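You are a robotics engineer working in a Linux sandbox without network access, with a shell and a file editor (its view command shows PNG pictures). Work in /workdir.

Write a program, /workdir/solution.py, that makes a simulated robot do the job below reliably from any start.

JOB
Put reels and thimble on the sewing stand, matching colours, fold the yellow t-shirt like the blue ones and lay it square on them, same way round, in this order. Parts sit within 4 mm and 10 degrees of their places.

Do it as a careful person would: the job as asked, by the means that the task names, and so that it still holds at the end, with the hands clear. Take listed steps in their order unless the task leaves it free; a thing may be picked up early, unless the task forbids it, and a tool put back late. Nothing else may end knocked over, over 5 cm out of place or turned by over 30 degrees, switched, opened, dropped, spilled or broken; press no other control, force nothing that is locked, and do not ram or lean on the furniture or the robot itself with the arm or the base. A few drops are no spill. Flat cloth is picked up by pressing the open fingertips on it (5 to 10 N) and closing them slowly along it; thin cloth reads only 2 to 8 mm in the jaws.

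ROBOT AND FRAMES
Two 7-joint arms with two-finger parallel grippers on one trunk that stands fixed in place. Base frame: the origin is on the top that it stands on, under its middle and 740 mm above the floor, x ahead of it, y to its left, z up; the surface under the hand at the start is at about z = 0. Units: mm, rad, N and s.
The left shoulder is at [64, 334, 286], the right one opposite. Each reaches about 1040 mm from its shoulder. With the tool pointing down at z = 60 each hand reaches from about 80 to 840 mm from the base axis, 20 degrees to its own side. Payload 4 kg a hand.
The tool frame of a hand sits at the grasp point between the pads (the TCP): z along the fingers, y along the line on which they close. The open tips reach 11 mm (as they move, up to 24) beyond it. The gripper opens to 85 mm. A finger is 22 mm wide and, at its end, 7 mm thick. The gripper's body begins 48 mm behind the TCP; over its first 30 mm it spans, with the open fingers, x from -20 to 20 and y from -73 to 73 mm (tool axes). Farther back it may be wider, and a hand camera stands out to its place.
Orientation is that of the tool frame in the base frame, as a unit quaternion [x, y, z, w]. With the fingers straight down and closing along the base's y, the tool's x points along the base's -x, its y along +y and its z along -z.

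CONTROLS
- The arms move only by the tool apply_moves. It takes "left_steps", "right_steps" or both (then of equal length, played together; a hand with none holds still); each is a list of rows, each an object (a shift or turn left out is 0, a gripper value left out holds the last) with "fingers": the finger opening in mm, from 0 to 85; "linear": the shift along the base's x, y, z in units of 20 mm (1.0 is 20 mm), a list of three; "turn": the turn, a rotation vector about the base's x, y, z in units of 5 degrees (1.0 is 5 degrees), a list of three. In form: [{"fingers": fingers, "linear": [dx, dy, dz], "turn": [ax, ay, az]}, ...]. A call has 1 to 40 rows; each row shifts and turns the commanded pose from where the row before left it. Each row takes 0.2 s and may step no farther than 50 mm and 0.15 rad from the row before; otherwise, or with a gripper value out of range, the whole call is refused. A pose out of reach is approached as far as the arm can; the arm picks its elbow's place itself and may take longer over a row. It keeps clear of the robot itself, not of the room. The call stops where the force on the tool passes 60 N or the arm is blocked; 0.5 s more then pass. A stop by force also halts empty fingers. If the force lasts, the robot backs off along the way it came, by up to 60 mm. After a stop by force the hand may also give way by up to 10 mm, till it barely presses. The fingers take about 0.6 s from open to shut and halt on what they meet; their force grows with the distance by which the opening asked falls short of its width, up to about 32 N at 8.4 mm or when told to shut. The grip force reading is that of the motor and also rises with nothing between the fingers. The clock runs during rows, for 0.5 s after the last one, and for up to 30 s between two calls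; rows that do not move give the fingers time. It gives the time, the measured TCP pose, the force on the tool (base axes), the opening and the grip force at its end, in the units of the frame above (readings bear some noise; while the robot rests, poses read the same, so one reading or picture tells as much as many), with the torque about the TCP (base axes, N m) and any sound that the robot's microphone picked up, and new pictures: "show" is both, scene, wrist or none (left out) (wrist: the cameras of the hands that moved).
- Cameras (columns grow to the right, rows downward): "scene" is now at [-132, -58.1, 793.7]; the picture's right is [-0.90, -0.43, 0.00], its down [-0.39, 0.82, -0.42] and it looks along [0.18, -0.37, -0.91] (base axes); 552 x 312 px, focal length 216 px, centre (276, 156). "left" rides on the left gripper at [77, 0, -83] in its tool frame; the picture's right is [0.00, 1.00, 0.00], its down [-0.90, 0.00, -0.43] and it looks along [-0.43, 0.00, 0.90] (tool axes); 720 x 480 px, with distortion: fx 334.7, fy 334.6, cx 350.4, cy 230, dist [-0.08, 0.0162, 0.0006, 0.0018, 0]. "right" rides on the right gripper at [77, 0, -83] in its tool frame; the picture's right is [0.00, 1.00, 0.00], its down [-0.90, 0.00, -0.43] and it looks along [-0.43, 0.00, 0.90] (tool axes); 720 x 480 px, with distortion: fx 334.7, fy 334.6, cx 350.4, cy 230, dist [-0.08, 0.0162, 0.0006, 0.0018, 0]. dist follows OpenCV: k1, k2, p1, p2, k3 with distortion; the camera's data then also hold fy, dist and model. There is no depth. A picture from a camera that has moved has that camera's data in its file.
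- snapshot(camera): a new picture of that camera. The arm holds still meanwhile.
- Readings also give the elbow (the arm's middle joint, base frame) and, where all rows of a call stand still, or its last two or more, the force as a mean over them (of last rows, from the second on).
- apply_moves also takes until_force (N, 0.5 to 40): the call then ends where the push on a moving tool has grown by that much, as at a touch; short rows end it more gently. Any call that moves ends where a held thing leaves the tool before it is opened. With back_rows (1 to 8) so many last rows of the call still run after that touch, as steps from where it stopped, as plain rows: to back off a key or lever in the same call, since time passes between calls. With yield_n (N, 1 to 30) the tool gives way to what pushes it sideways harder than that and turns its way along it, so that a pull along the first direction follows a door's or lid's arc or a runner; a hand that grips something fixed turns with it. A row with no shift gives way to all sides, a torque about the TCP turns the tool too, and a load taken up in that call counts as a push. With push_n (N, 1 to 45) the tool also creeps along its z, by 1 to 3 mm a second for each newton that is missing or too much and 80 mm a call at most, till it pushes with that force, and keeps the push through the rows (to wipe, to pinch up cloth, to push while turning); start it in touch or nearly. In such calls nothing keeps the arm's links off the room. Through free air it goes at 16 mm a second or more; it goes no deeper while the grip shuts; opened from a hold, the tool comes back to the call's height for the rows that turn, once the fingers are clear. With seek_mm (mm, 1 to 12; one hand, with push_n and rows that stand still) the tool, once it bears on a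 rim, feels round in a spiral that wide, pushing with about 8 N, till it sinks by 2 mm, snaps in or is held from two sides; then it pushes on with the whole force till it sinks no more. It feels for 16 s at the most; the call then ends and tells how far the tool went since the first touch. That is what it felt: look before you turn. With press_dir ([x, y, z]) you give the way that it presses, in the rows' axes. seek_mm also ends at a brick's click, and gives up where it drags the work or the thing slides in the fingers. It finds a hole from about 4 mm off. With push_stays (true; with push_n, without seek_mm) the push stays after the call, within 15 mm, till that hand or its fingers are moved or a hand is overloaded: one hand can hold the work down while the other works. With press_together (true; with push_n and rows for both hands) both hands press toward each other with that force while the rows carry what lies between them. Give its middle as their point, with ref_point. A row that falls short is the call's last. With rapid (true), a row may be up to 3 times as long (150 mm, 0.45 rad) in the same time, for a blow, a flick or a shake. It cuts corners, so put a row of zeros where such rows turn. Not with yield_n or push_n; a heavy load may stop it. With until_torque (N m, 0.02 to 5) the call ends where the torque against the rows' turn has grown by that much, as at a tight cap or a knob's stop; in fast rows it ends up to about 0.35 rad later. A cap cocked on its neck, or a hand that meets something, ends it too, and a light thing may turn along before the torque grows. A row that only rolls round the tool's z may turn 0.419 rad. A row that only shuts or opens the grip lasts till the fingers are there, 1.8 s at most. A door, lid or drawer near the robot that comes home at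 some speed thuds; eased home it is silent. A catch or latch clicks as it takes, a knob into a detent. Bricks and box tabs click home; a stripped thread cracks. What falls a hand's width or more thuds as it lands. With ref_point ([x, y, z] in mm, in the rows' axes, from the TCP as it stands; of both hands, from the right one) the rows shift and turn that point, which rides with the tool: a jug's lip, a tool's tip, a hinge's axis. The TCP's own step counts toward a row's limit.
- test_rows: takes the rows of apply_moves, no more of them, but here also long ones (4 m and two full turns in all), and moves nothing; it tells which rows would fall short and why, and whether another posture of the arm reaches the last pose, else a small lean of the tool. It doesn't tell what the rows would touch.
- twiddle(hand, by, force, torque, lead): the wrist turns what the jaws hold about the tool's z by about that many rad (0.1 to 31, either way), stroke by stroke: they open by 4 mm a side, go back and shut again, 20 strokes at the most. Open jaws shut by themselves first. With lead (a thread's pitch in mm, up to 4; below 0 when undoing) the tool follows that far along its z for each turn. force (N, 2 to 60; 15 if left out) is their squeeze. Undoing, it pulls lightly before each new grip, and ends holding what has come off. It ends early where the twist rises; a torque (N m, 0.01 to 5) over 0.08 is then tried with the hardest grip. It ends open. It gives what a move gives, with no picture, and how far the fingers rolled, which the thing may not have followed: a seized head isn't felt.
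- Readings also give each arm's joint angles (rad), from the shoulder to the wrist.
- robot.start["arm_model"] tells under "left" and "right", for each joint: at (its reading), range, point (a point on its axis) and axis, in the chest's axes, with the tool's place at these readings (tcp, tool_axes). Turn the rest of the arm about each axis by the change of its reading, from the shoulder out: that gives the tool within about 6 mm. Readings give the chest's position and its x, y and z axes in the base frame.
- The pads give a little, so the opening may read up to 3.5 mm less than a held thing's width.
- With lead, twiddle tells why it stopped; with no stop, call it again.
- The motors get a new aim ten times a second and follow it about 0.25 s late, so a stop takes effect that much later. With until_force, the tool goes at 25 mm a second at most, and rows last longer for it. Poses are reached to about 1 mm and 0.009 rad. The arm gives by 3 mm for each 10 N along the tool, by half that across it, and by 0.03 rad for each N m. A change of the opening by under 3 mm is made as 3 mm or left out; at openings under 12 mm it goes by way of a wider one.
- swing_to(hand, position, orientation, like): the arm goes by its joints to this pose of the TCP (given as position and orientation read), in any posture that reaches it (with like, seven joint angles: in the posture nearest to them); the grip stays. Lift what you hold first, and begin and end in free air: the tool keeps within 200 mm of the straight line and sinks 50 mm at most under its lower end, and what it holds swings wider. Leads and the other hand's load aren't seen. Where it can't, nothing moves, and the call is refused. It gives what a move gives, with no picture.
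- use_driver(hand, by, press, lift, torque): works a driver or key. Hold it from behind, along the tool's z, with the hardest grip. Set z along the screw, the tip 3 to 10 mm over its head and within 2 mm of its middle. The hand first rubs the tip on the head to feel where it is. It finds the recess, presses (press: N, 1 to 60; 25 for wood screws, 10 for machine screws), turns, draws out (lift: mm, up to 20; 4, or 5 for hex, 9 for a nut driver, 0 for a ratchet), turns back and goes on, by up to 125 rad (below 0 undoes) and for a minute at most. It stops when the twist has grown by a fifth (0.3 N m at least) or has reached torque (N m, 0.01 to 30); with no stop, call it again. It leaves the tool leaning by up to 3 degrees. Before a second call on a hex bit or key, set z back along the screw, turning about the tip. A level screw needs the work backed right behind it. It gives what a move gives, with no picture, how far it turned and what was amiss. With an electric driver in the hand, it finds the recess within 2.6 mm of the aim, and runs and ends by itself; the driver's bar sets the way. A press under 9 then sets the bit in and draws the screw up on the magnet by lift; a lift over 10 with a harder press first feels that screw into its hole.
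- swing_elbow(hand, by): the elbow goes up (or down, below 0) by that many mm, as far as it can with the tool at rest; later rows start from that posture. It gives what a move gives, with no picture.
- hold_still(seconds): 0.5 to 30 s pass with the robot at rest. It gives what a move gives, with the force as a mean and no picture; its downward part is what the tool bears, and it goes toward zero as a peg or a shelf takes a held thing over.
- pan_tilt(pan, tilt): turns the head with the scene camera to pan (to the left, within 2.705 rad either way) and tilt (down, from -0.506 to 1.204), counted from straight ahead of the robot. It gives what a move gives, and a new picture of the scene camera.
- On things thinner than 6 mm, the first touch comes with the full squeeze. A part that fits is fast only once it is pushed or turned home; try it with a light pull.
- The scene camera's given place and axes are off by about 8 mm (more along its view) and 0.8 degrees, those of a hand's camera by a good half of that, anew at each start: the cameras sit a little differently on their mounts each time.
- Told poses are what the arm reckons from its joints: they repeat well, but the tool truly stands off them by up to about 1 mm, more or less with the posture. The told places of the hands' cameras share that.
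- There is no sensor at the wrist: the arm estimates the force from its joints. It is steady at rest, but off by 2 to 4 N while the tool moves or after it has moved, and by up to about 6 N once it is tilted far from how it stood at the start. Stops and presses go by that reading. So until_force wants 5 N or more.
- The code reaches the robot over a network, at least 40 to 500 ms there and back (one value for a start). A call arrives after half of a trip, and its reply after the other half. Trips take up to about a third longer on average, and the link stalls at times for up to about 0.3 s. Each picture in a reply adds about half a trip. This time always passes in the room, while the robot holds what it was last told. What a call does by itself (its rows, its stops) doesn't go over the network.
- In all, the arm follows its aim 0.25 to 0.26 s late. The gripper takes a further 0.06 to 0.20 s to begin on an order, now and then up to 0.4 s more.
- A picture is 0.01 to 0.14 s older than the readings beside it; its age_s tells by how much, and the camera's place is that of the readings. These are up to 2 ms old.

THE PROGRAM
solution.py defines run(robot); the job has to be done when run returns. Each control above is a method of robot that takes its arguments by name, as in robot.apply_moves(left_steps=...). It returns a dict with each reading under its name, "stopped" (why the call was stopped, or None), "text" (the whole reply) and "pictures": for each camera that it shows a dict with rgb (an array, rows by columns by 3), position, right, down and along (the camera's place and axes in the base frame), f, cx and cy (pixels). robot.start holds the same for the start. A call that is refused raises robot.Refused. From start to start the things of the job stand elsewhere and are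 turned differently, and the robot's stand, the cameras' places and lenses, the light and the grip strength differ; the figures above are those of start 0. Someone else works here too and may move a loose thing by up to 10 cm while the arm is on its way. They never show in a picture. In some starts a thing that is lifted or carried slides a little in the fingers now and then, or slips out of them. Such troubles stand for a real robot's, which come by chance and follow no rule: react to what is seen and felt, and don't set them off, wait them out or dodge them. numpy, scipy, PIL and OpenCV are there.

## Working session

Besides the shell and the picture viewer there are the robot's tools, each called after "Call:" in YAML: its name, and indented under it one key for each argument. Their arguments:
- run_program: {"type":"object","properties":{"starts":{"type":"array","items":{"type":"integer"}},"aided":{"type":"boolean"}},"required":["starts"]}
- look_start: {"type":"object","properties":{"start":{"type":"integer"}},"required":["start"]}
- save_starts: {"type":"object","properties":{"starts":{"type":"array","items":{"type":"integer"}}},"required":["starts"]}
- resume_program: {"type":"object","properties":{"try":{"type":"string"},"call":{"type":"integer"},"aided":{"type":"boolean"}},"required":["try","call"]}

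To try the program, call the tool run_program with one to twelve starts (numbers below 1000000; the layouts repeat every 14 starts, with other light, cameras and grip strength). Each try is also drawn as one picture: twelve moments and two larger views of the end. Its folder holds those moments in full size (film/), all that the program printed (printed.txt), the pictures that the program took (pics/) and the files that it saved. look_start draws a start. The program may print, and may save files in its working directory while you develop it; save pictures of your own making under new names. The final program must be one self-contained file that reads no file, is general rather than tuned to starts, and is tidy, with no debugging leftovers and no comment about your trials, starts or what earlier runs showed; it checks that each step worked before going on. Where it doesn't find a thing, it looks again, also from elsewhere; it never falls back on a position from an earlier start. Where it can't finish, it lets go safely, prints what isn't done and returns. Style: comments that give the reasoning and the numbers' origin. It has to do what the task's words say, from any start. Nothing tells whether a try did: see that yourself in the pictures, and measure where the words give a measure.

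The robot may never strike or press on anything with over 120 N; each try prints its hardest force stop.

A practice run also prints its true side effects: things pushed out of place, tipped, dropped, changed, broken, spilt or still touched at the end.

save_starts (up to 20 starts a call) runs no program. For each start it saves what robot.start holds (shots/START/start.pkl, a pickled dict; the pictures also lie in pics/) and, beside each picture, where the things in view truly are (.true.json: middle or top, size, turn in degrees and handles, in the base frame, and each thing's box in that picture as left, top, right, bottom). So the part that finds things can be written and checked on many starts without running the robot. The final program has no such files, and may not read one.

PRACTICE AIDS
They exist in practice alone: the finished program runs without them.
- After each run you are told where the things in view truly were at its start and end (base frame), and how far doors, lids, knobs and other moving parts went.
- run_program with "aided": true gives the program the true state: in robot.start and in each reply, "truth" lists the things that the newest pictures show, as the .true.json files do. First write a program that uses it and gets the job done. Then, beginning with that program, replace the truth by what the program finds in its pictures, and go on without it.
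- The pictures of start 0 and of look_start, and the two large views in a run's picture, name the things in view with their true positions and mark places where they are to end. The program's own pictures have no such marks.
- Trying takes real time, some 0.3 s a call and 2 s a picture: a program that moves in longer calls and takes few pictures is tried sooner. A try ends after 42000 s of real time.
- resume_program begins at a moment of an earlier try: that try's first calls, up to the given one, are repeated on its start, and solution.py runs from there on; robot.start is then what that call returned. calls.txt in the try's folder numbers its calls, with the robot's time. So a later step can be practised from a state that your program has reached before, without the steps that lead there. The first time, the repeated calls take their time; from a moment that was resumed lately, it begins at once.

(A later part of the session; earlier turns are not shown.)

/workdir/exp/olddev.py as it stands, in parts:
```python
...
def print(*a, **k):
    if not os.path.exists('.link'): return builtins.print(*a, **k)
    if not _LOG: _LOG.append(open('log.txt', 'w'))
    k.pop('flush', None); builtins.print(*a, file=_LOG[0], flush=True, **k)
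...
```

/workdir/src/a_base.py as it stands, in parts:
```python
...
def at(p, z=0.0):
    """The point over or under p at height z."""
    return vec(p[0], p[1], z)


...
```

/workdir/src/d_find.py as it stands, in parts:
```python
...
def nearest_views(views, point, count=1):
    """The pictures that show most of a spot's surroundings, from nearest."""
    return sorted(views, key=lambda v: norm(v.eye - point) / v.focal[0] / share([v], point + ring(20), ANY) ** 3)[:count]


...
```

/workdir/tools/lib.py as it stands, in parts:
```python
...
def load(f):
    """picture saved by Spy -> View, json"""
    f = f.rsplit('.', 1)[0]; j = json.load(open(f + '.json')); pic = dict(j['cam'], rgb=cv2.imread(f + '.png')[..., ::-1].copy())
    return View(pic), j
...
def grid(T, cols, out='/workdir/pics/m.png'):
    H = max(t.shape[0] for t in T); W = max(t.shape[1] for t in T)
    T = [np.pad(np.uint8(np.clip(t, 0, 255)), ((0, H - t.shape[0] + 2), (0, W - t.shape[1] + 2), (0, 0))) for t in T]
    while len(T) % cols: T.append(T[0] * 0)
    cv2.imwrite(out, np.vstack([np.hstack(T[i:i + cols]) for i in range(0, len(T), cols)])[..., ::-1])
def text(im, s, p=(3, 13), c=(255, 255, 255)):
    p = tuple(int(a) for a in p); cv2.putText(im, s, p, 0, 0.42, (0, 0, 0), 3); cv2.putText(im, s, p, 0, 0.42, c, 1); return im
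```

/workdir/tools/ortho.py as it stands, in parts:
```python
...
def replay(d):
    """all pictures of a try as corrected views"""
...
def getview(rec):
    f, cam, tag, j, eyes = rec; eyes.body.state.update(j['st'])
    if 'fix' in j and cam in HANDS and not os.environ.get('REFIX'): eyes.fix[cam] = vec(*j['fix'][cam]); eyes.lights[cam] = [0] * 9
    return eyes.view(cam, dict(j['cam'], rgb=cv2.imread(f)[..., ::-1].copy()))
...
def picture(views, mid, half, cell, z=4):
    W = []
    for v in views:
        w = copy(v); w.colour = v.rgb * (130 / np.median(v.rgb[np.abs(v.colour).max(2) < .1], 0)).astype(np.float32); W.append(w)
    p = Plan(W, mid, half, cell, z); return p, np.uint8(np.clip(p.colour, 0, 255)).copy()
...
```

```bash
cd /workdir && cat exp/e8.py; cat tools/ortho.py tools/lib.py tools/mk.sh tools/fake.py tools/dry.py; ls runs | tail -30; ls pics | head -50
```

```text
def sideways(h, tilt=0):
    t = np.radians(tilt)
    return tool_axes(vec(0, -SIDE[h] * np.cos(t), -np.sin(t)), vec(0, SIDE[h] * np.sin(t), -np.cos(t)))
def C(p, R=None, f=None, firm=(1, 1, 1)): return Key(np.array(p, float), R, f, firm, BITE)
def seq(*L): return {k: [l[k] for l in L] for k in L[0]}
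FLAT = (25, 1, 3)
def corners(b, fake=None):
    if FAKE: return np.array(fake, float)
    t = SPY.shirt(); return np.array(t['own_corners'] + [t['neck']])
def pinch(b, spots, w=30):
    b.move({h: [C(at(p, 110), R, w, FLAT), C(at(p, 30), R, w, FLAT)] for h, (p, R) in spots.items()})
    low = {h: b.position(h, 23)[2] - 11 * abs(b.axes(h)[2, 0]) for h in spots}
    b.shift({h: -(low[h] + 0.5) * UP for h in spots}, step=10)
    b.grip(spots, 0)
    return all(b.opening(h) > 0.6 for h in spots)
def look(b, c, tag, half=150, z=330):
    b.move({h: Key(at(c, z) + SIDE[h] * half * Y, tool_axes(-UP, b.axes(h)[:, 0]), 85) for h in HANDS})
    SPY.tag = tag
    for h in HANDS: b.call('snapshot', camera=h)
    SPY.tag = ''
def release(b, hands, w=25):
    b.grip(hands, w)
    b.shift({k: vec(0, 0, 70) for k in hands}, step=25)
def laid(L, h, mu=0.7):
    k = L + mu * h; Lt = k - np.sqrt(k * k - L * L + h * h)
    return Lt + mu * Lt * np.arccosh(1 + h / (mu * Lt))
def arc(p, q, R, rise, z=14):
    return [C(at(p + (q - p) * (1 - np.cos(a)) / 2, 6 + (z - 6) * a / np.pi + rise * np.sin(a)), R, None, (2, 1, 3)) for a in np.linspace(0, np.pi, 7)[1:]]
def choose(b, options): return min(options, key=b.effort)
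def flips(hands): return [dict(zip(hands, s)) for s in (((1, 1), (1, -1), (-1, 1), (-1, -1)) if len(hands) == 2 else ((1,), (-1,)))]
def run(robot):
    global FAKE
    FAKE = 'Fake' in str(type(robot))
    b = Body(Spy(robot))
    if FAKE: robot.room = b.room
    n = int(os.environ.get('V', 0)) if FAKE else int(os.getcwd().split('start')[-1]) // 14
    for nm in ('sewing stand',):
        if nm in SPY.truth: b.room.things[nm] = [(*SPY.truth[nm]['centre'][:2], 70, 70)]
    t = SPY.truth['leaflet']; u = toward(np.radians(t['yaw']))
    b.room.things['leaflet'] = [(*(vec(*t['centre']) + s * u)[:2], r, z) for s in (-170, -85, 0, 85, 170) for r, z in ((45, 270), (90, 100))]
    pile = SPY.truth['folded blue t-shirt']
    c = np.array(SPY.shirt()['centre'])
    h = HANDS[n % 2]; o = OTHER[h]
    eyes = Eyes(b) if not FAKE else None
    b.call('pan_tilt', pan=-0.45, tilt=0.85)
    yc = -290; xc = 340; D = tool_axes(-UP, X); mid = vec(xc, yc, 0)
    b.move({o: C(at(mid, 300) + SIDE[o] * 300 * Y, D), h: C(at(c, 250), D, 45, FLAT)})
    if n % 3 == 2:
        tip = np.array(SPY.truth['yellow t-shirt']['corners'][3]); u = unit(at(tip - c)); v = np.cross(UP, u)
        if not pinch(b, {h: (tip - 8 * u, tool_axes(-UP, v * np.sign(v[0])))}): return
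    else:
        b.move({h: C(at(c, 45), D, 45, FLAT)}, step=25)
        b.shift({h: -40 * UP}, step=5, until_force=6)
        b.grip([h], 0)
    if b.opening(h) < .6: return
    for k in range(2):
        s = SIDE[h] * Y; far = 330 if k == 0 and n % 3 != 2 else 500
        b.move({h: [C(at(mid - 60 * s, far - 150), D), C(at(mid - 200 * s, far + 30), D), C(at(mid + 40 * s, far - 110), D), C(at(mid + 270 * s, 170), D)],
                o: [C(at(mid - 400 * s, 330), D, 85), C(at(mid - 450 * s, 330), D, 85), C(at(mid - 300 * s, 280), D, 85), C(at(mid - 120 * s, 200), D, 85)]})
        SPY.tag = 'trail'
        if FAKE: end = mid - 130 * s
        else:
            plan = Plan([eyes.look(o)], mid, 400); P = plan.points[plan.patch(yellow(plan.colour))]
            r = norm((P - b.position(h))[:, :2]) * ((P - b.position(h)) @ s < 0); end = P[r > r.max() - 8].mean(0); log('   END', end); SPY.shirt()
        u = unit(at(b.position(h) - end)); v = np.cross(UP, u)
        if not pinch(b, {o: (end + 5 * u, tool_axes(-UP, v * np.sign(v[0])))}): return
        if k == 0:
            b.grip([h], 60); h, o = o, h
    d = norm(b.position(h, 23) - b.position(o, 23)); log('   LENGTH', d)
    def both(x, z, tilt): return {k: C([x, yc + SIDE[k] * d / 2, z], tool_axes(sideways(k, tilt)[:, 2], X), None, (1, 1, 3)) for k in HANDS}
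    b.move(both(400, 430, 65))
    SPY.tag = 'diag'; b.call('snapshot', camera='scene'); SPY.shirt()
    b.shift({k: SIDE[k] * (560 - d) / 2 * Y for k in HANDS}, step=4, until_force=6)
    d = norm(b.position(h, BITE) - b.position(o, BITE)) - 15; log('   LENGTH', d + 15)
    b.call('snapshot', camera='scene'); SPY.shirt()
    if min(b.opening(k) for k in HANDS) < .5: return
    b.move(seq(both(580, 360, 65), both(450, 220, 70), both(175, 25, 80)), step=35)
    release(b, HANDS, 40)
    look(b, vec(350, yc, 0), 'diag')
    s = SIDE[o]
    K = corners(b, [(175, yc + s * 260, 0), (370, yc, 0), (175, yc - s * 260, 0), (490, yc + s * 110, 0), (300, yc, 0)])
    i = max((0, 1), key=lambda i: min(norm(K[i] - K[3 - i]), 320) + 0.5 * max(K[i, 0], K[3 - i, 0])); j = 3 - i
    if not 250 < norm(K[i] - K[j]) < 400: return
    hem = 'left' if K[i, 1] > K[j, 1] else 'right'; slv = OTHER[hem]
    u = unit(at(K[j] - K[i])); v = np.cross(UP, u); v *= np.sign(v @ (K[4] - K[i]))
    P = {hem: at(K[i]) + 12 * u + 8 * v, slv: at(K[j]) + 10 * v}
    e = SIDE[slv] * Y; xf = 190.; y0 = -285 * Y - 215 * e
    S = min(flips(HANDS), key=lambda S: b.effort({k: [C(at(P[k], 8), tool_axes(-UP, S[k] * u), None, FLAT), C(y0 + 338 * e * (k == slv) + vec(170, 0, 150), tool_axes(-UP, S[k] * e))] for k in HANDS}))
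    if not pinch(b, {k: (P[k], tool_axes(-UP, S[k] * u)) for k in HANDS}): return
    b.move({k: C(at(b.position(k), 260)) for k in HANDS})
    def two(xh, zh, xs, zs, tilt=90):
        R = {k: tool_axes(sideways(k, tilt)[:, 2] + X * (90 - tilt) / 60, S[k] * e) for k in HANDS}
        return {hem: C(y0 + 12 * e + vec(xh, 0, zh), R[hem], None, (1, 1, 3)), slv: C(y0 + 322 * e + vec(xs, 0, zs), R[slv], None, (1, 1, 3))}
    b.move(two(430, 470, 430, 555, 60))
    b.call('hold_still', seconds=0.5)
    SPY.tag = 'side'; b.call('snapshot', camera='scene'); SPY.shirt()
    way = [two(xf + 440, 425, xf + 440, 510, 60), two(xf + 265, 245, xf + 240, 330, 75)]
    if n // 2 == 2:
        b.move(seq(*way, two(215, 14, 130, 14)), step=35)
        release(b, HANDS); look(b, vec(370, -285, 0), 'flat'); SPY.shirt()
        look(b, vec(370, -285, 0), 'flat', 150, 180)
        return
    b.move(seq(*way, two(xf + 252 - laid(307, 115), 115, xf + 340 - laid(480, 190), 190)), step=35)
    b.call('snapshot', camera='scene'); SPY.shirt()
    b.move(seq(two(xf, 55, xf, 135), two(xf + 30, 38, xf + 80, 85), two(xf + 48, 18, xf + 135, 18)), step=25)
    release(b, HANDS)
    look(b, vec(350, -285, 0), 'flap1')
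    F = np.zeros((5, 3)); F[1 - i] = y0 + (xf + 252) * X; F[3 - (1 - i)] = y0 + 340 * e + (xf + 340) * X; F[4] = y0 + 420 * e + (xf + 95) * X; F[i] = y0 + (xf + 60) * X
    K = corners(b, F)
    A, B, N = K[1 - i], K[2 + i], K[4]
    if not 280 < norm(A - B) < 390 or min(A[2], B[2]) < -15: return
    u = turn(UP, -SIDE[slv] * np.arcsin(157 / norm(at(N - A)))) @ unit(at(N - A)); v = np.cross(u, UP) * SIDE[slv]
    log('   AXIS', u * 100, v * 100, 'tip', (B - A) @ u, (B - A) @ v, 'neck', (N - A) @ u)
    mid = at(A) - 157 * v; L = (N - A) @ u + 10
    P = {hem: at(A) + 12 * u - 8 * v, slv: at(B) - 10 * v}
    DD = {k: (P[k] - mid) @ v - 97 for k in HANDS}
    R = {k: w[0].R for k, w in choose(b, [{k: [C(at(p, 8), tool_axes(-UP, S[k] * u), None, FLAT) for p in (P[k], P[k] - 2 * DD[k] * v)] for k in HANDS} for S in flips(HANDS)]).items()}
    if not pinch(b, {k: (P[k], R[k]) for k in HANDS}): return
    b.move({k: arc(P[k], P[k] - 2 * DD[k] * v, R[k], 0.7 * DD[k], 20) for k in HANDS}, step=30)
    release(b, HANDS)
    look(b, vec(330, -285, 0), 'flap2'); SPY.shirt()
    if n // 2 in (0, 3, 5) and slv == 'left':
        P = {'left': mid + (L - 28) * u + 80 * v, 'right': mid + (L - 28) * u - 80 * v}; R = {'left': tool_axes(-UP, v), 'right': tool_axes(-UP, v)}
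        b.move({k: C(at(P[k], 250) + SIDE[k] * 60 * (X + Y), R[k]) for k in P})
    else:
        P = {'right': mid + (L - 30) * u}; R = {'right': tool_axes(-UP, v)}
        b.move({'left': C([400, 200, 300], sideways('left', 90))})
    if not pinch(b, {k: (P[k], R[k]) for k in P}, 40): return
    b.move({k: arc(P[k], P[k] - (L - 40) * u, R[k], 140, 28) for k in P}, step=35)
    release(b, list(P), 30)
    look(b, vec(330, -285, 0), 'half'); SPY.shirt()
    g = 'left'
    b.move({'right': C([380, -620, 300], sideways('right', 90))})
    w = toward(np.radians(pile['yaw'] + 90)); pc = at(pile['centre'])
    if n // 6 == 0: p, a, q, z = mid + (L / 2 - 22) * u, u, pc - 100 * w, -w      # by the fold edge
    else: p, a, q, z = mid + 30 * u, -u, pc + 85 * w, w                         # by the collar end
    s = min((1, -1), key=lambda s: sum(b.posture(g, C(pp, tool_axes(-UP, s * np.cross(UP, aa))))[0][6] ** 2 for pp, aa in ((p, a), (q, z))))
    R1, R2 = (tool_axes(-UP, s * np.cross(UP, aa)) for aa in (a, z))
    b.move({g: [C(at(p, 150), R1, 65, FLAT), C(at(p, 50), R1, 65, FLAT)]})
    b.shift({g: -50 * UP}, step=5, until_force=7)
    b.grip([g], 0)
    b.move({g: [C(at(p - 60 * a, 160), R1), C(at(p - 150 * a, 300), R1)]}, step=30)
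    SPY.tag = 'carry'; b.call('snapshot', camera='scene')
    b.move({g: C(at(q - 215 * z, 290), R2)}, step=30)
    b.call('snapshot', camera='scene')
    b.move({g: [C(at(q - 215 * z, 240), R2), C(at(q - 120 * z, 190), R2), C(at(q - 40 * z, 120), R2), C(at(q, 62), R2)]}, step=25)
    release(b, [g], 60)
    b.move({g: Key(at(pc, 250), R2, 85)}); SPY.tag = 'end'; b.call('snapshot', camera=g); SPY.shirt()
"""ortho.py run tags [starts] : rows = tries, columns = stages, top-down views"""
exec(open('/workdir/tools/lib.py').read())
class Rb:
    def __init__(s, st): s.start = dict(st, arm_model=ARM_MODEL); s.start['chest position'] = [0, 0, 285.7]
def replay(d):
    """all pictures of a try as corrected views"""
    out = []; eyes = None
    for f in sorted(glob.glob(d + '/v*.png')):
        j = json.load(open(f[:-4] + '.json')); _, cam, tag = os.path.basename(f)[:-4].split('_', 2)
        if eyes is None:
            eyes = Eyes.__new__(Eyes); eyes.body = Body(Rb(j['st'])); eyes.lights = {h: [] for h in HANDS}; eyes.leaflet = np.zeros((0, 3)); eyes.fix = {h: np.zeros(6) for h in HANDS}
        out.append((f, cam, tag, j, eyes))
    return out
def getview(rec):
    f, cam, tag, j, eyes = rec; eyes.body.state.update(j['st'])
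    if 'fix' in j and cam in HANDS and not os.environ.get('REFIX'): eyes.fix[cam] = vec(*j['fix'][cam]); eyes.lights[cam] = [0] * 9
    return eyes.view(cam, dict(j['cam'], rgb=cv2.imread(f)[..., ::-1].copy()))
def groups(d, tags=None):
    G = []
    for r in replay(d):
        if r[1] == 'scene' or (tags and r[2] not in tags): continue
        if G and G[-1][-1][2] == r[2] and r[3]['call'] - G[-1][-1][3]['call'] <= 1: G[-1].append(r)
        else: G.append([r])
    return G
def picture(views, mid, half, cell, z=4):
    W = []
    for v in views:
        w = copy(v); w.colour = v.rgb * (130 / np.median(v.rgb[np.abs(v.colour).max(2) < .1], 0)).astype(np.float32); W.append(w)
    p = Plan(W, mid, half, cell, z); return p, np.uint8(np.clip(p.colour, 0, 255)).copy()
def zoom(v, c, parts=(), half=60, k=2, label=''):
    uv = np.int32(np.clip(v.project(c), half, vec(720, 480) - half)); im = np.uint8(np.clip((v.rgb / np.percentile(v.rgb, 90)) ** .8 * 170, 0, 255))[uv[1] - half:uv[1] + half, uv[0] - half:uv[0] + half]
    im = cv2.resize(im, None, fx=k, fy=k, interpolation=cv2.INTER_CUBIC)
    for p in parts:
        for q in ((v.project(part_edges(v, p.name, p.centre[None], p.axis[None])).reshape(-1, 2) - uv + half + .5) * k).astype(int):
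            if (q >= 0).all() and (q < len(im)).all(): im[q[1], q[0]] = (0, 255, 255)
    return text(im, label)
if __name__ == '__main__':
    run, tags = sys.argv[1], sys.argv[2].split(','); cell = float(os.environ.get('CELL', 2.2)); rows = []
    ds = [f'/workdir/runs/{run}_start{s}' for s in sys.argv[3:]] or sorted(glob.glob(f'/workdir/runs/{run}_start*'), key=lambda d: int(d.split('start')[1]))
    for d in ds:
        row = []
        for g in groups(d, tags):
            t = g[-1][3]['truth'].get('yellow t-shirt'); V = [getview(r) for r in g]
            p = Plan(V, np.mean([v.ground(vec(350, 200)) for v in V], 0), 450, 6); m = p.patch(p.kinds == YELLOW); mid = (p.points[m].min(0) + p.points[m].max(0)) / 2 if m.any() else p.points.mean((0, 1))
            p, im = picture(V, mid, vec(*eval(os.environ.get('HALF', '250,270'))), cell, 50 if g[0][2] == 'end' else 4)
            im = im[::-1].copy()
            if t and not os.environ.get('PLAIN'):
                for k, c in zip('0123N', t['own_corners'] + [t['neck']]):
                    u = p.cells(vec(*c)); text(im, k, (u[0] - 4, len(im) - u[1] + 4), (255, 120, 255))
            row.append(text(im, f"{d.split('start')[1]} {g[0][2]} #{g[0][3]['call']}"))
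        rows.append(row)
    if os.environ.get('COLS'): grid(sum(rows, []), int(os.environ['COLS']))
    else:
        n = max(map(len, rows)); grid(sum([r + [r[0] * 0] * (n - len(r)) for r in rows if r], []), n)
import glob, sys
for _f in sorted(glob.glob('/workdir/src/[a-z]_*.py')): exec(compile(open(_f).read(), _f, 'exec'))
def load(f):
    """picture saved by Spy -> View, json"""
    f = f.rsplit('.', 1)[0]; j = json.load(open(f + '.json')); pic = dict(j['cam'], rgb=cv2.imread(f + '.png')[..., ::-1].copy())
    return View(pic), j
def tool(st, h): return vec(*st[h + '_position']), Rot.from_quat(st[h + '_orientation']).as_matrix()
def grid(T, cols, out='/workdir/pics/m.png'):
    H = max(t.shape[0] for t in T); W = max(t.shape[1] for t in T)
    T = [np.pad(np.uint8(np.clip(t, 0, 255)), ((0, H - t.shape[0] + 2), (0, W - t.shape[1] + 2), (0, 0))) for t in T]
    while len(T) % cols: T.append(T[0] * 0)
    cv2.imwrite(out, np.vstack([np.hstack(T[i:i + cols]) for i in range(0, len(T), cols)])[..., ::-1])
def text(im, s, p=(3, 13), c=(255, 255, 255)):
    p = tuple(int(a) for a in p); cv2.putText(im, s, p, 0, 0.42, (0, 0, 0), 3); cv2.putText(im, s, p, 0, 0.42, c, 1); return im
#!/bin/bash
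# mk.sh exp files... : development build
cd /workdir; cat src/[a-y]_*.py src/z_dev.py "$@" > solution.py; python3 -m py_compile solution.py && echo built
"""Offline kinematic stand-in for the robot (min-norm IK with clamping); exec after the src files."""
class Fake:
    class Refused(Exception): pass
    def __init__(s, start, verbose=True):
        s.start = pickle.load(open(f'/workdir/shots/{start}/start.pkl', 'rb')); s.verbose = verbose
        th = {}
        for c in ('scene', 'left', 'right'):
            for t in json.load(open(f'/workdir/shots/{start}/pics/000_{c}.true.json'))['things']: th[(t['name'], t['centre'][2])] = t
        s.start['truth'] = list(th.values())
        s.arm = {h: Arm(h, s.start['arm_model'][h], vec(*s.start['chest position'])) for h in HANDS}
        s.q = {h: vec(*s.start[h + '_joint angles']) for h in HANDS}; s.w = {h: 85. for h in HANDS}; s.t = 0; s.bad = []; s.room = None
    def reply(s, text=''):
        r = dict(stopped=None, text='time_s' + text, time_s=s.t, pictures={})
        for h in HANDS:
            p, R, _ = s.arm[h].pose(s.q[h])
            r.update({h + '_position': p.tolist(), h + '_orientation': Rot.from_matrix(R).as_quat().tolist(), h + '_joint angles': s.q[h].tolist(),
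                      h + '_grip_width': max(s.w[h], 3.), h + '_ft_force': [0, 0, 0]})
        return r
    def track(s, h, p, R):
        a = s.arm[h]; q = s.q[h].copy(); P = np.vstack([np.zeros(7), 1e-5 * np.eye(7)])
        for _ in range(12):
            t, M, _b = a.poses(q + P)
            e = np.hstack([(p - t) / 1000, Rot.from_matrix(R @ M.transpose(0, 2, 1)).as_rotvec() * 0.5])
            if norm(e[0]) < 1e-4: break
            J = -(e[1:] - e[0]).T / 1e-5
            d = J.T @ np.linalg.solve(J @ J.T + 1e-4 * np.eye(6), e[0])
            lock = (q + d > a.limits[:, 1]) & (q >= a.limits[:, 1]) | (q + d < a.limits[:, 0]) & (q <= a.limits[:, 0])
            J[:, lock] = 0; d = J.T @ np.linalg.solve(J @ J.T + 1e-4 * np.eye(6), e[0])
            q = np.clip(q + np.clip(d, -.3, .3), *a.limits.T)
        dq = np.abs(q - s.q[h]).max(); s.q[h] = q
        return norm(e[0, :3]) * 1000, norm(e[0, 3:]) * 2, dq
    def apply_moves(s, left_steps=None, right_steps=None, **kw):
        rows = {h: r for h, r in zip(HANDS, (left_steps, right_steps)) if r}
        cmd = {h: s.arm[h].pose(s.q[h])[:2] for h in rows}; text = ''; gap = 1e9; wgap = 1e9; jump = 0
        for i in range(len(next(iter(rows.values())))):
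            dt = 0.2
            for h, r in rows.items():
                d = vec(*r[i].get('linear', (0, 0, 0))) * 20; w = np.radians(vec(*r[i].get('turn', (0, 0, 0))) * 5); k = 3 if kw.get('rapid') else 1
                assert norm(d) <= 50 * k and norm(w) <= .15 * k and len(r) <= 40
                s.w[h] = r[i].get('fingers', s.w[h])
                cmd[h] = cmd[h][0] + d, Rot.from_rotvec(w).as_matrix() @ cmd[h][1]
                ep, er, dq = s.track(h, *cmd[h]); dt = max(dt, dq / 0.8); jump = max(jump, dq)
                if (ep > 3 or er > .03) and 'SHORT' not in text: text += f'\nSHORT {h} row {i} {ep:.0f}mm {er:.2f}rad q={np.round(s.q[h], 2).tolist()}'
            s.t += dt
            B = [s.arm[h].pose(s.q[h])[2] for h in HANDS]; rad = s.arm['left'].radius
            gap = min(gap, (norm(B[0][:, None] - B[1]) - rad[:, None] - rad).min())
            if s.room: wgap = min(wgap, min((np.minimum(s.room.gap(b), b[:, 2]) - rad)[1:-2].min() for b in B))
        if gap < 5: text += f'\nARMS {gap:.0f}'
        if wgap < 0: text += f'\nROOM {wgap:.0f}'
        if jump > .6: text += f'\nJUMP {jump:.1f}'
        if text: s.bad.append(text.replace('\n', ' '))
        s.t += .6; r = s.reply(text)
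        if 'until_force' in kw: r['stopped'] = 'the force on the tool changed by as much as was asked'
        return r
    def hold_still(s, **k): return s.reply()
    def pan_tilt(s, **k): return s.reply()
    def snapshot(s, **k): return dict(stopped=None, text='taken', pictures={})
    def swing_elbow(s, hand, by):
        p, R, _ = s.arm[hand].pose(s.q[hand]); s.q[hand] = s.arm[hand].elbow_up(p, R); s.track(hand, p, R); s.t += 1.5; return s.reply()
    def swing_to(s, hand, position, orientation, like):
        s.q[hand] = vec(*like); s.track(hand, vec(*position), Rot.from_quat(orientation).as_matrix()); s.t += 5; return s.reply()
import sys, time
exec(open('/workdir/solution.py').read()); exec(open('/workdir/tools/fake.py').read())
for s in sys.argv[1:]:
    f = Fake(int(s)); t = time.time(); run(f); print(s, 'cpu', round(time.time() - t, 1), 'sim', round(f.t), len(f.bad))
011_start7
011_start8
012_start0
012_start10
012_start16
012_start3
012_start36
012_start5
012_start7
012_start9
013_start0
013_start15
013_start16
013_start22
013_start32
013_start38
013_start39
013_start5
013_start54
013_start55
013_start7
013_start9
014_start1
014_start10
014_start13
014_start15
014_start16
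014_start39
014_start54
014_start8
all_scene.png
m.png
m1.png
```

View /workdir/start0/pics/000_scene.png

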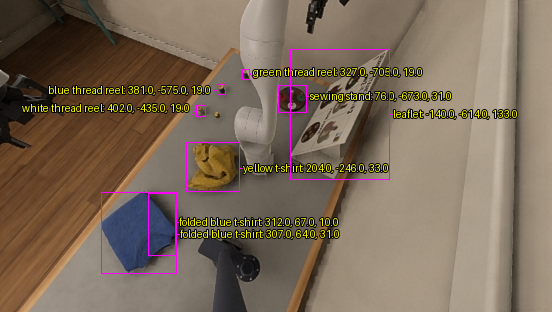

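```bash
cd /workdir && ls runs | cut -d_ -f1 | sort | uniq -c; CELL=2.4 HALF=270,300 python3 tools/ortho.py 010 diag,flat,flap1,flap2,half,end 6 20 34 48 62 76 && python3 -c "
import cv2; print(cv2.imread('/workdir/pics/m.png').shape)"
```

```text
      1 002
      1 003
      1 004
      4 005
      8 006
      4 007
      6 008
     12 009
     12 010
     12 011
      8 012
     12 013
      8 014
(1512, 1135, 3)
```

View /workdir/pics/m.png

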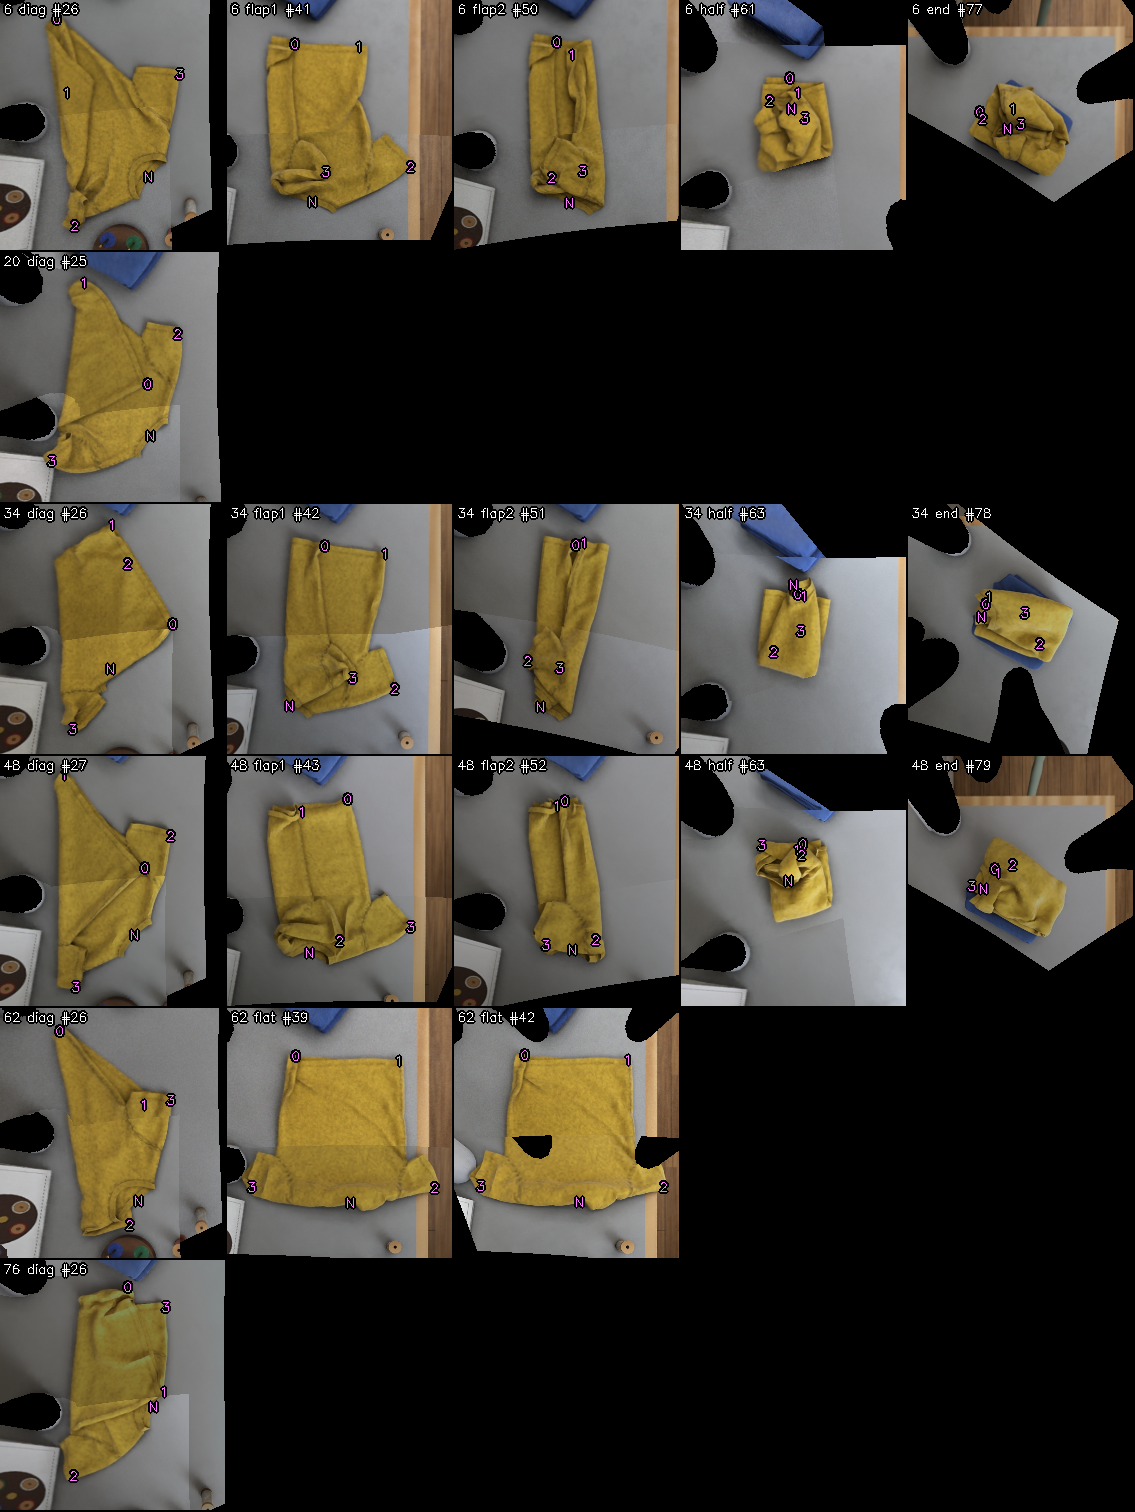

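```bash
cd /workdir && COLS=4 CELL=1.35 HALF=230,300 python3 tools/ortho.py 010 diag && python3 -c "
import cv2; print(cv2.imread('/workdir/pics/m.png').shape)"; for r in 005 006 007 008 009 010; do ls runs/${r}_*/ | grep png | grep '^v' | cut -d_ -f2,3 | sort | uniq -c | tr '\n' ' '; echo; done
```

```text
(1338, 1368, 3)
      8 left_.png       8 right_.png      12 scene_.png 
     32 left_.png      32 right_.png      48 scene_.png 
      5 right_.png       9 scene_.png 
     24 left_.png      24 right_.png      10 right_flat.png      45 scene_.png 
     72 left_hang.png      72 right_hang.png      48 scene_hang.png      12 scene_run.png 
     12 left_diag.png       7 left_end.png       9 left_flap1.png       7 left_flap2.png       2 left_flat.png       7 left_half.png      12 left_trail.png      12 right_diag.png       9 right_flap1.png       7 right_flap2.png       2 right_flat.png       7 right_half.png      12 right_trail.png      14 scene_carry.png      24 scene_diag.png      12 scene_run.png      20 scene_side.png 
```

View /workdir/pics/m.png

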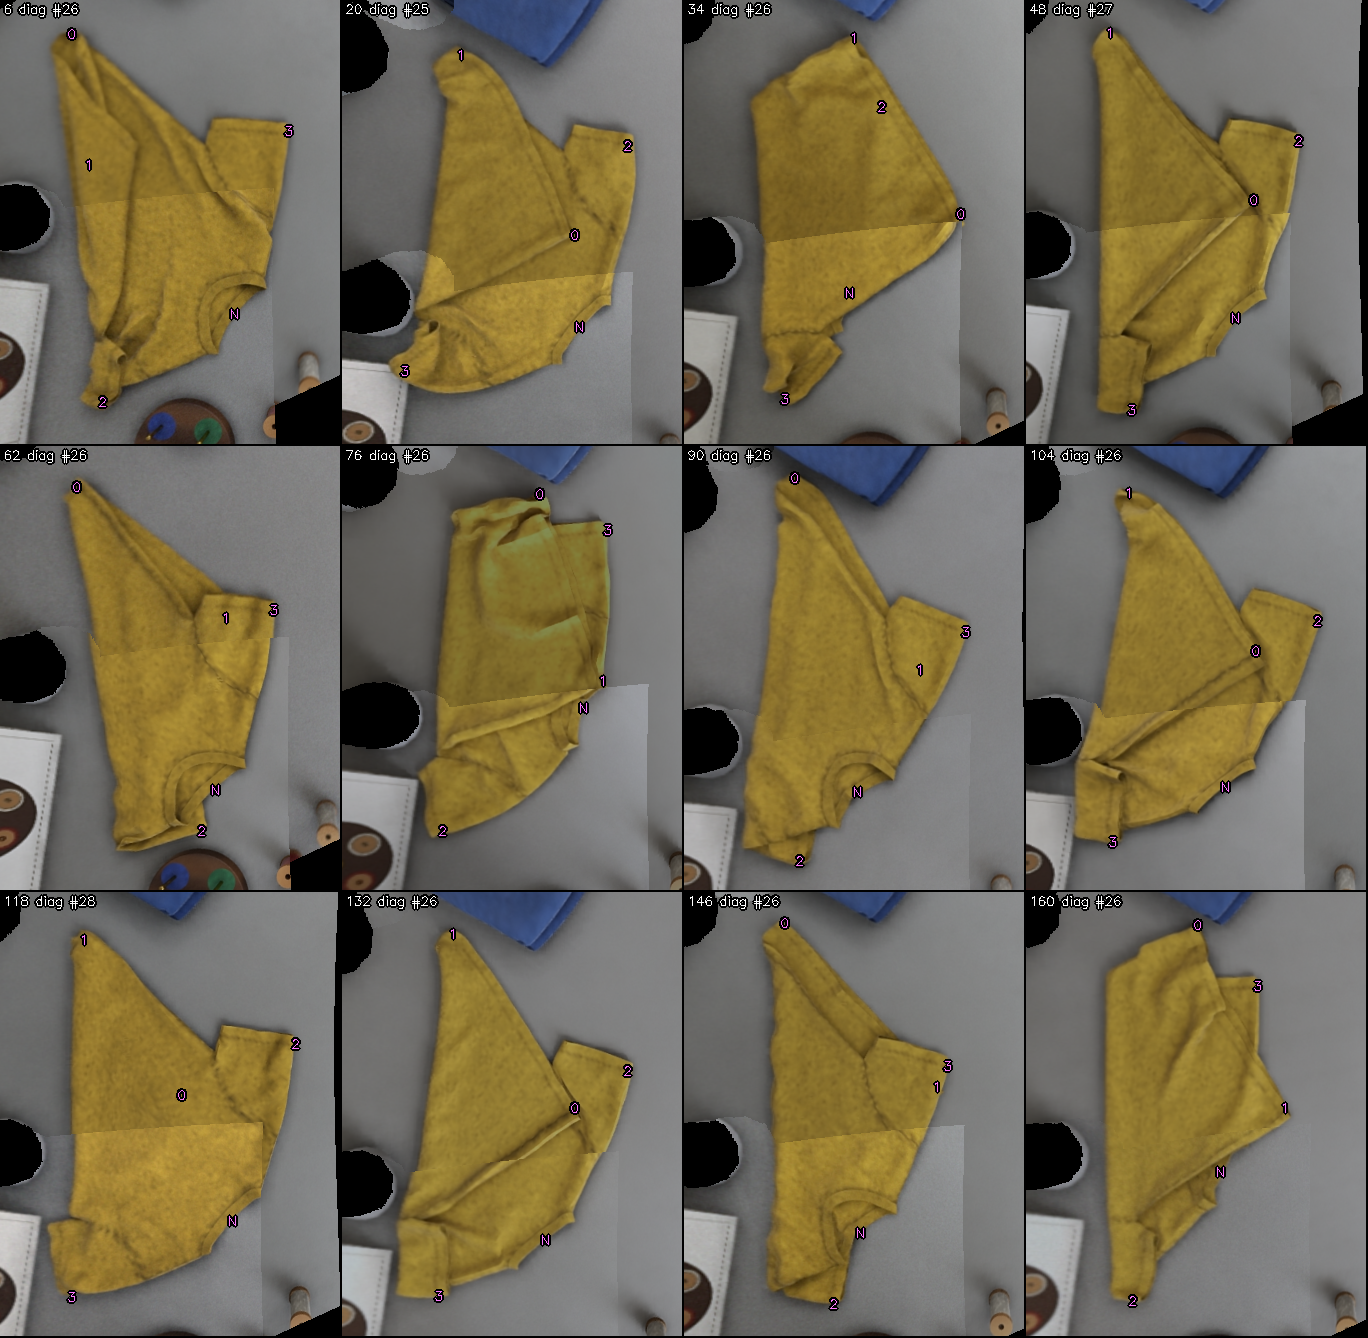

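```bash
cd /workdir && cat > tools/wdraw.py <<'EOF'
def draw_world(w, k=0.33):
    im = np.full((int(1400 * k), int(1100 * k), 3), 40, np.uint8)
    y1 = w['edges'][1][1] + 80
    def px(p): return (int((p[0] + 380) * k), int((y1 - p[1]) * k))
    cv2.rectangle(im, px(w['edges'][0] - 25), px(w['edges'][1] + 25), (150, 110, 60), -1)
    cv2.rectangle(im, px(w['edges'][0]), px(w['edges'][1]), (130, 130, 130), -1)
    cv2.rectangle(im, px(w['walls'][0]), px(w['walls'][1]), (255, 0, 0), 1)
    col = dict(leaflet=(240, 240, 240), pile=(40, 60, 200), shirt=(220, 200, 0), stand=(90, 40, 20), sewing=(90, 40, 20))
    for n, L in w['things'].items():
        for x, y, r, h in L: cv2.circle(im, px((x, y)), int(r * k), col[n], -1)
    for x, y, r in ((0, 0, 35), (35, 0, 45), (60, 330, 55), (60, -330, 55)): cv2.circle(im, px((x, y)), int(r * k), (0, 0, 0), -1)
    return im, px
EOF
cat > /tmp/w.py <<'EOF'
exec(open('/workdir/tools/lib.py').read()); exec(open('/workdir/tools/wdraw.py').read())
W = pickle.load(open('/workdir/tools/worlds.pkl', 'rb')); T = []
for s, w in sorted(W.items()):
    im, px = draw_world(w); T.append(text(im, str(s)))
    print(s, [(n, np.int_(t['centre']).tolist(), t['yaw']) for n, t in w['truth'].items() if 'blue t' in n], w['things']['stand'])
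grid(T, 4)
EOF
python3 /tmp/w.py
```

```text
0 [('blue thread reel', [381, -575, 19], -59.0), ('folded blue t-shirt', [307, 64, 31], 69.0)] [(np.float64(75.75), np.float64(-671.25), 59.0, 50.0), (np.float64(75.75), np.float64(-671.25), 10.0, 65.0)]
1 [('blue thread reel', [315, -786, 19], 93.0), ('folded blue t-shirt', [317, 47, 31], 82.0)] [(np.float64(281.440625), np.float64(-582.253125), 59.0, 50.0), (np.float64(281.440625), np.float64(-582.253125), 10.0, 65.0)]
2 [('blue thread reel', [310, -438, 19], -79.0), ('folded blue t-shirt', [282, 69, 31], 105.0)] [(np.float64(152.30140625), np.float64(-622.8125), 59.0, 50.0), (np.float64(152.30140625), np.float64(-622.8125), 10.0, 65.0)]
3 [('blue thread reel', [420, -492, 19], -7.0), ('folded blue t-shirt', [231, -18, 31], 84.0)] [(np.float64(185.753125), np.float64(-591.9375), 59.0, 50.0), (np.float64(185.753125), np.float64(-591.9375), 10.0, 65.0)]
4 [('blue thread reel', [462, -573, 19], -153.0), ('folded blue t-shirt', [256, -22, 31], 75.0)] [(np.float64(262.5), np.float64(-586.6732812500001), 59.0, 50.0), (np.float64(262.5), np.float64(-586.6732812500001), 10.0, 65.0)]
5 [('blue thread reel', [330, -48, 19], 27.0), ('folded blue t-shirt', [198, 579, 31], 99.0)] [(np.float64(53.9153125), np.float64(-159.9375), 59.0, 50.0), (np.float64(53.9153125), np.float64(-159.9375), 10.0, 65.0)]
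7 [('blue thread reel', [68, 632, 19], -85.0), ('folded blue t-shirt', [242, -75, 31], -76.0)] [(np.float64(200.94859375), np.float64(705.3125), 59.0, 50.0), (np.float64(200.94859375), np.float64(705.3125), 10.0, 65.0)]
8 [('blue thread reel', [247, -568, 19], 169.0), ('folded blue t-shirt', [221, 66, 31], 76.0)] [(np.float64(46.5625), np.float64(-690.44859375), 59.0, 50.0), (np.float64(46.5625), np.float64(-690.44859375), 10.0, 65.0)]
10 [('blue thread reel', [221, -69, 19], -158.0)] [(np.float64(-7.55140625), np.float64(-161.38609375), 59.0, 50.0), (np.float64(-7.55140625), np.float64(-161.38609375), 10.0, 65.0)]
11 [('blue thread reel', [342, -648, 19], -122.0), ('folded blue t-shirt', [200, 92, 31], 95.0)] [(np.float64(49.5), np.float64(-579.44859375), 59.0, 50.0), (np.float64(49.5), np.float64(-579.44859375), 10.0, 65.0)]
12 [('blue thread reel', [402, -806, 19], 110.0), ('folded blue t-shirt', [222, 43, 31], 123.0)] [(np.float64(170.13609375), np.float64(-628.61703125), 59.0, 50.0), (np.float64(170.13609375), np.float64(-628.61703125), 10.0, 65.0)]
13 [('blue thread reel', [497, -673, 19], -74.0), ('folded blue t-shirt', [316, -3, 31], 76.0)] [(np.float64(123.190625), np.float64(-626.9746875000001), 59.0, 50.0), (np.float64(123.190625), np.float64(-626.9746875000001), 10.0, 65.0)]
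```

View /workdir/pics/m.png

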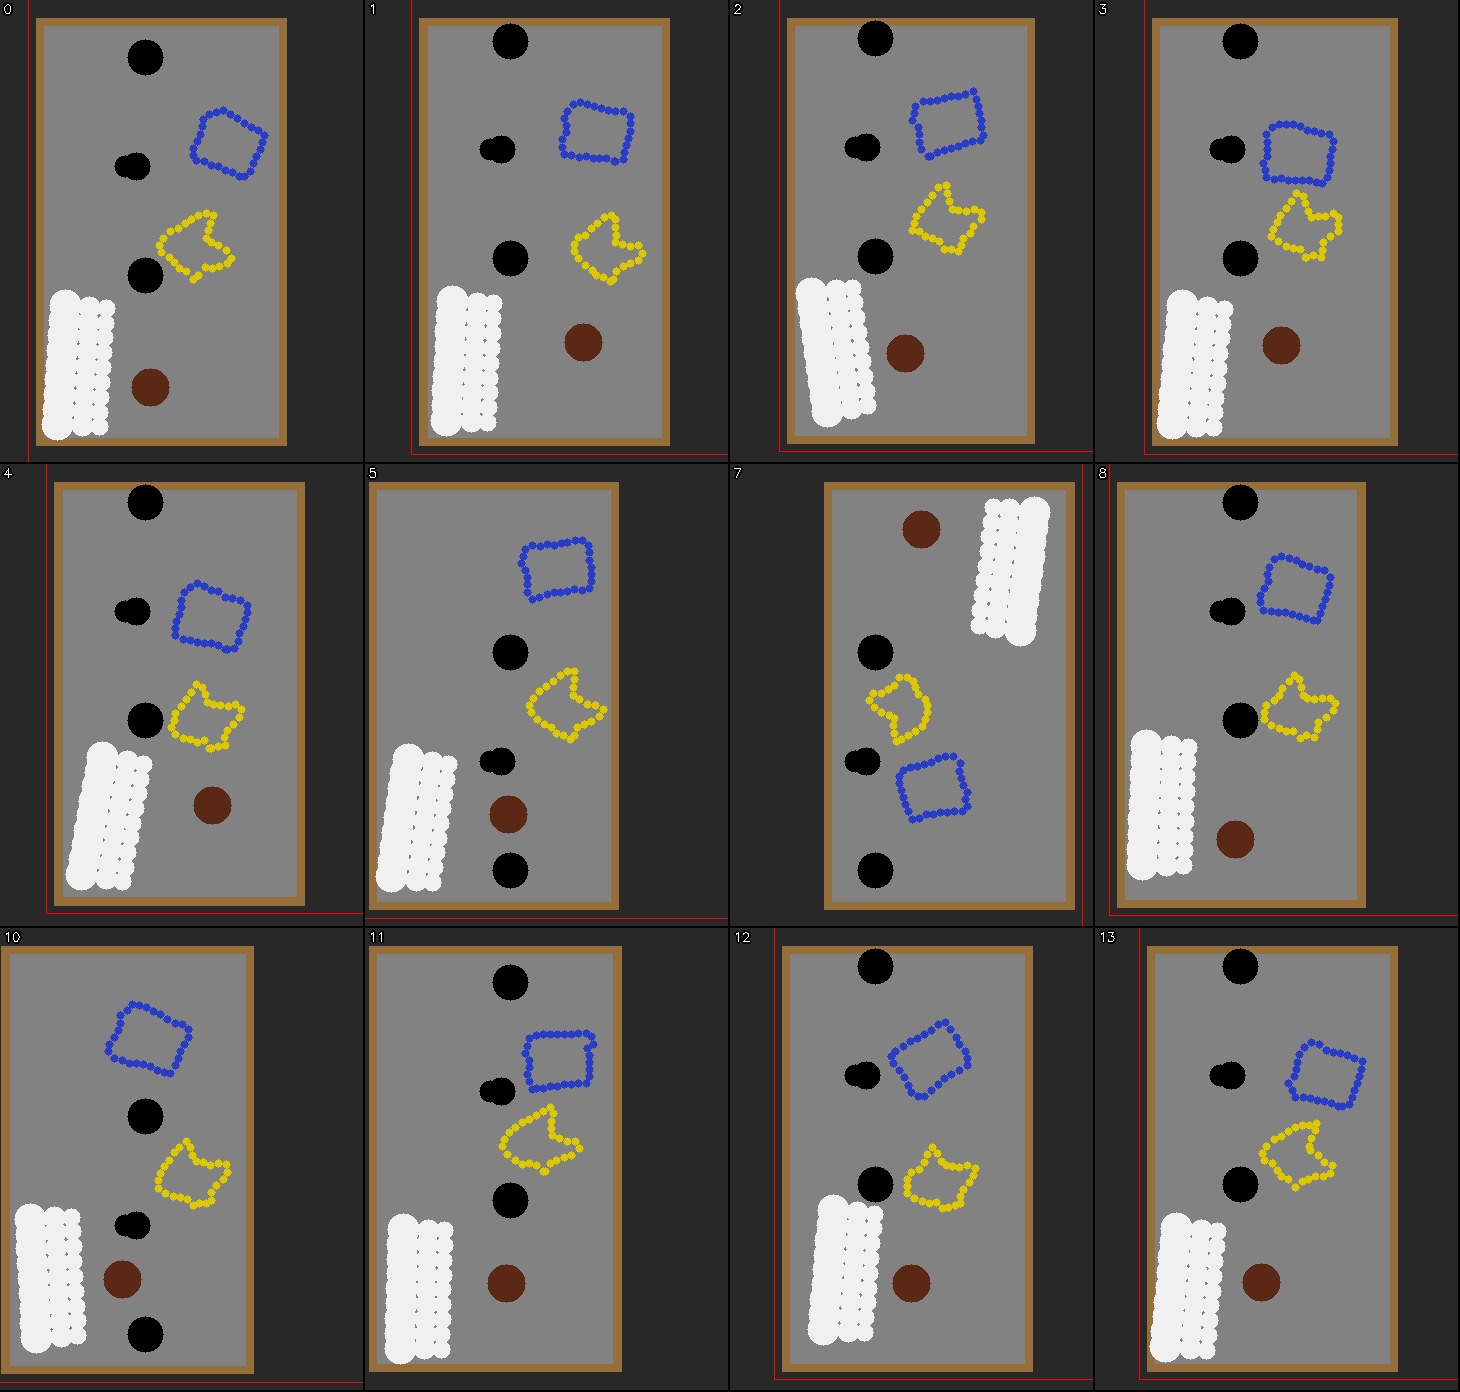

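```bash
cd /workdir && cat > /tmp/p.py <<'EOF'
__name__='x'; exec(open('/workdir/tools/ortho.py').read())
W = pickle.load(open('/workdir/tools/worlds.pkl', 'rb')); T = []
for s, w in sorted(W.items()):
    R = [r for r in replay(f'/workdir/runs/011_start{s}') if r[1] != 'scene']
    c = at(np.mean(w['things']['pile'], 0), 42)
    V = [getview(r) for r in R]
    v = nearest_views(V, c)[0]
    p, im = picture([v], c, 160, 0.85, 40)
    T.append(text(np.uint8(np.clip(im[::-1] * 1.4, 0, 255)), f'{s} {np.int_(v.eye - c)}'))
grid(T, 4)
EOF
python3 /tmp/p.py
```

```text
(no output)
```

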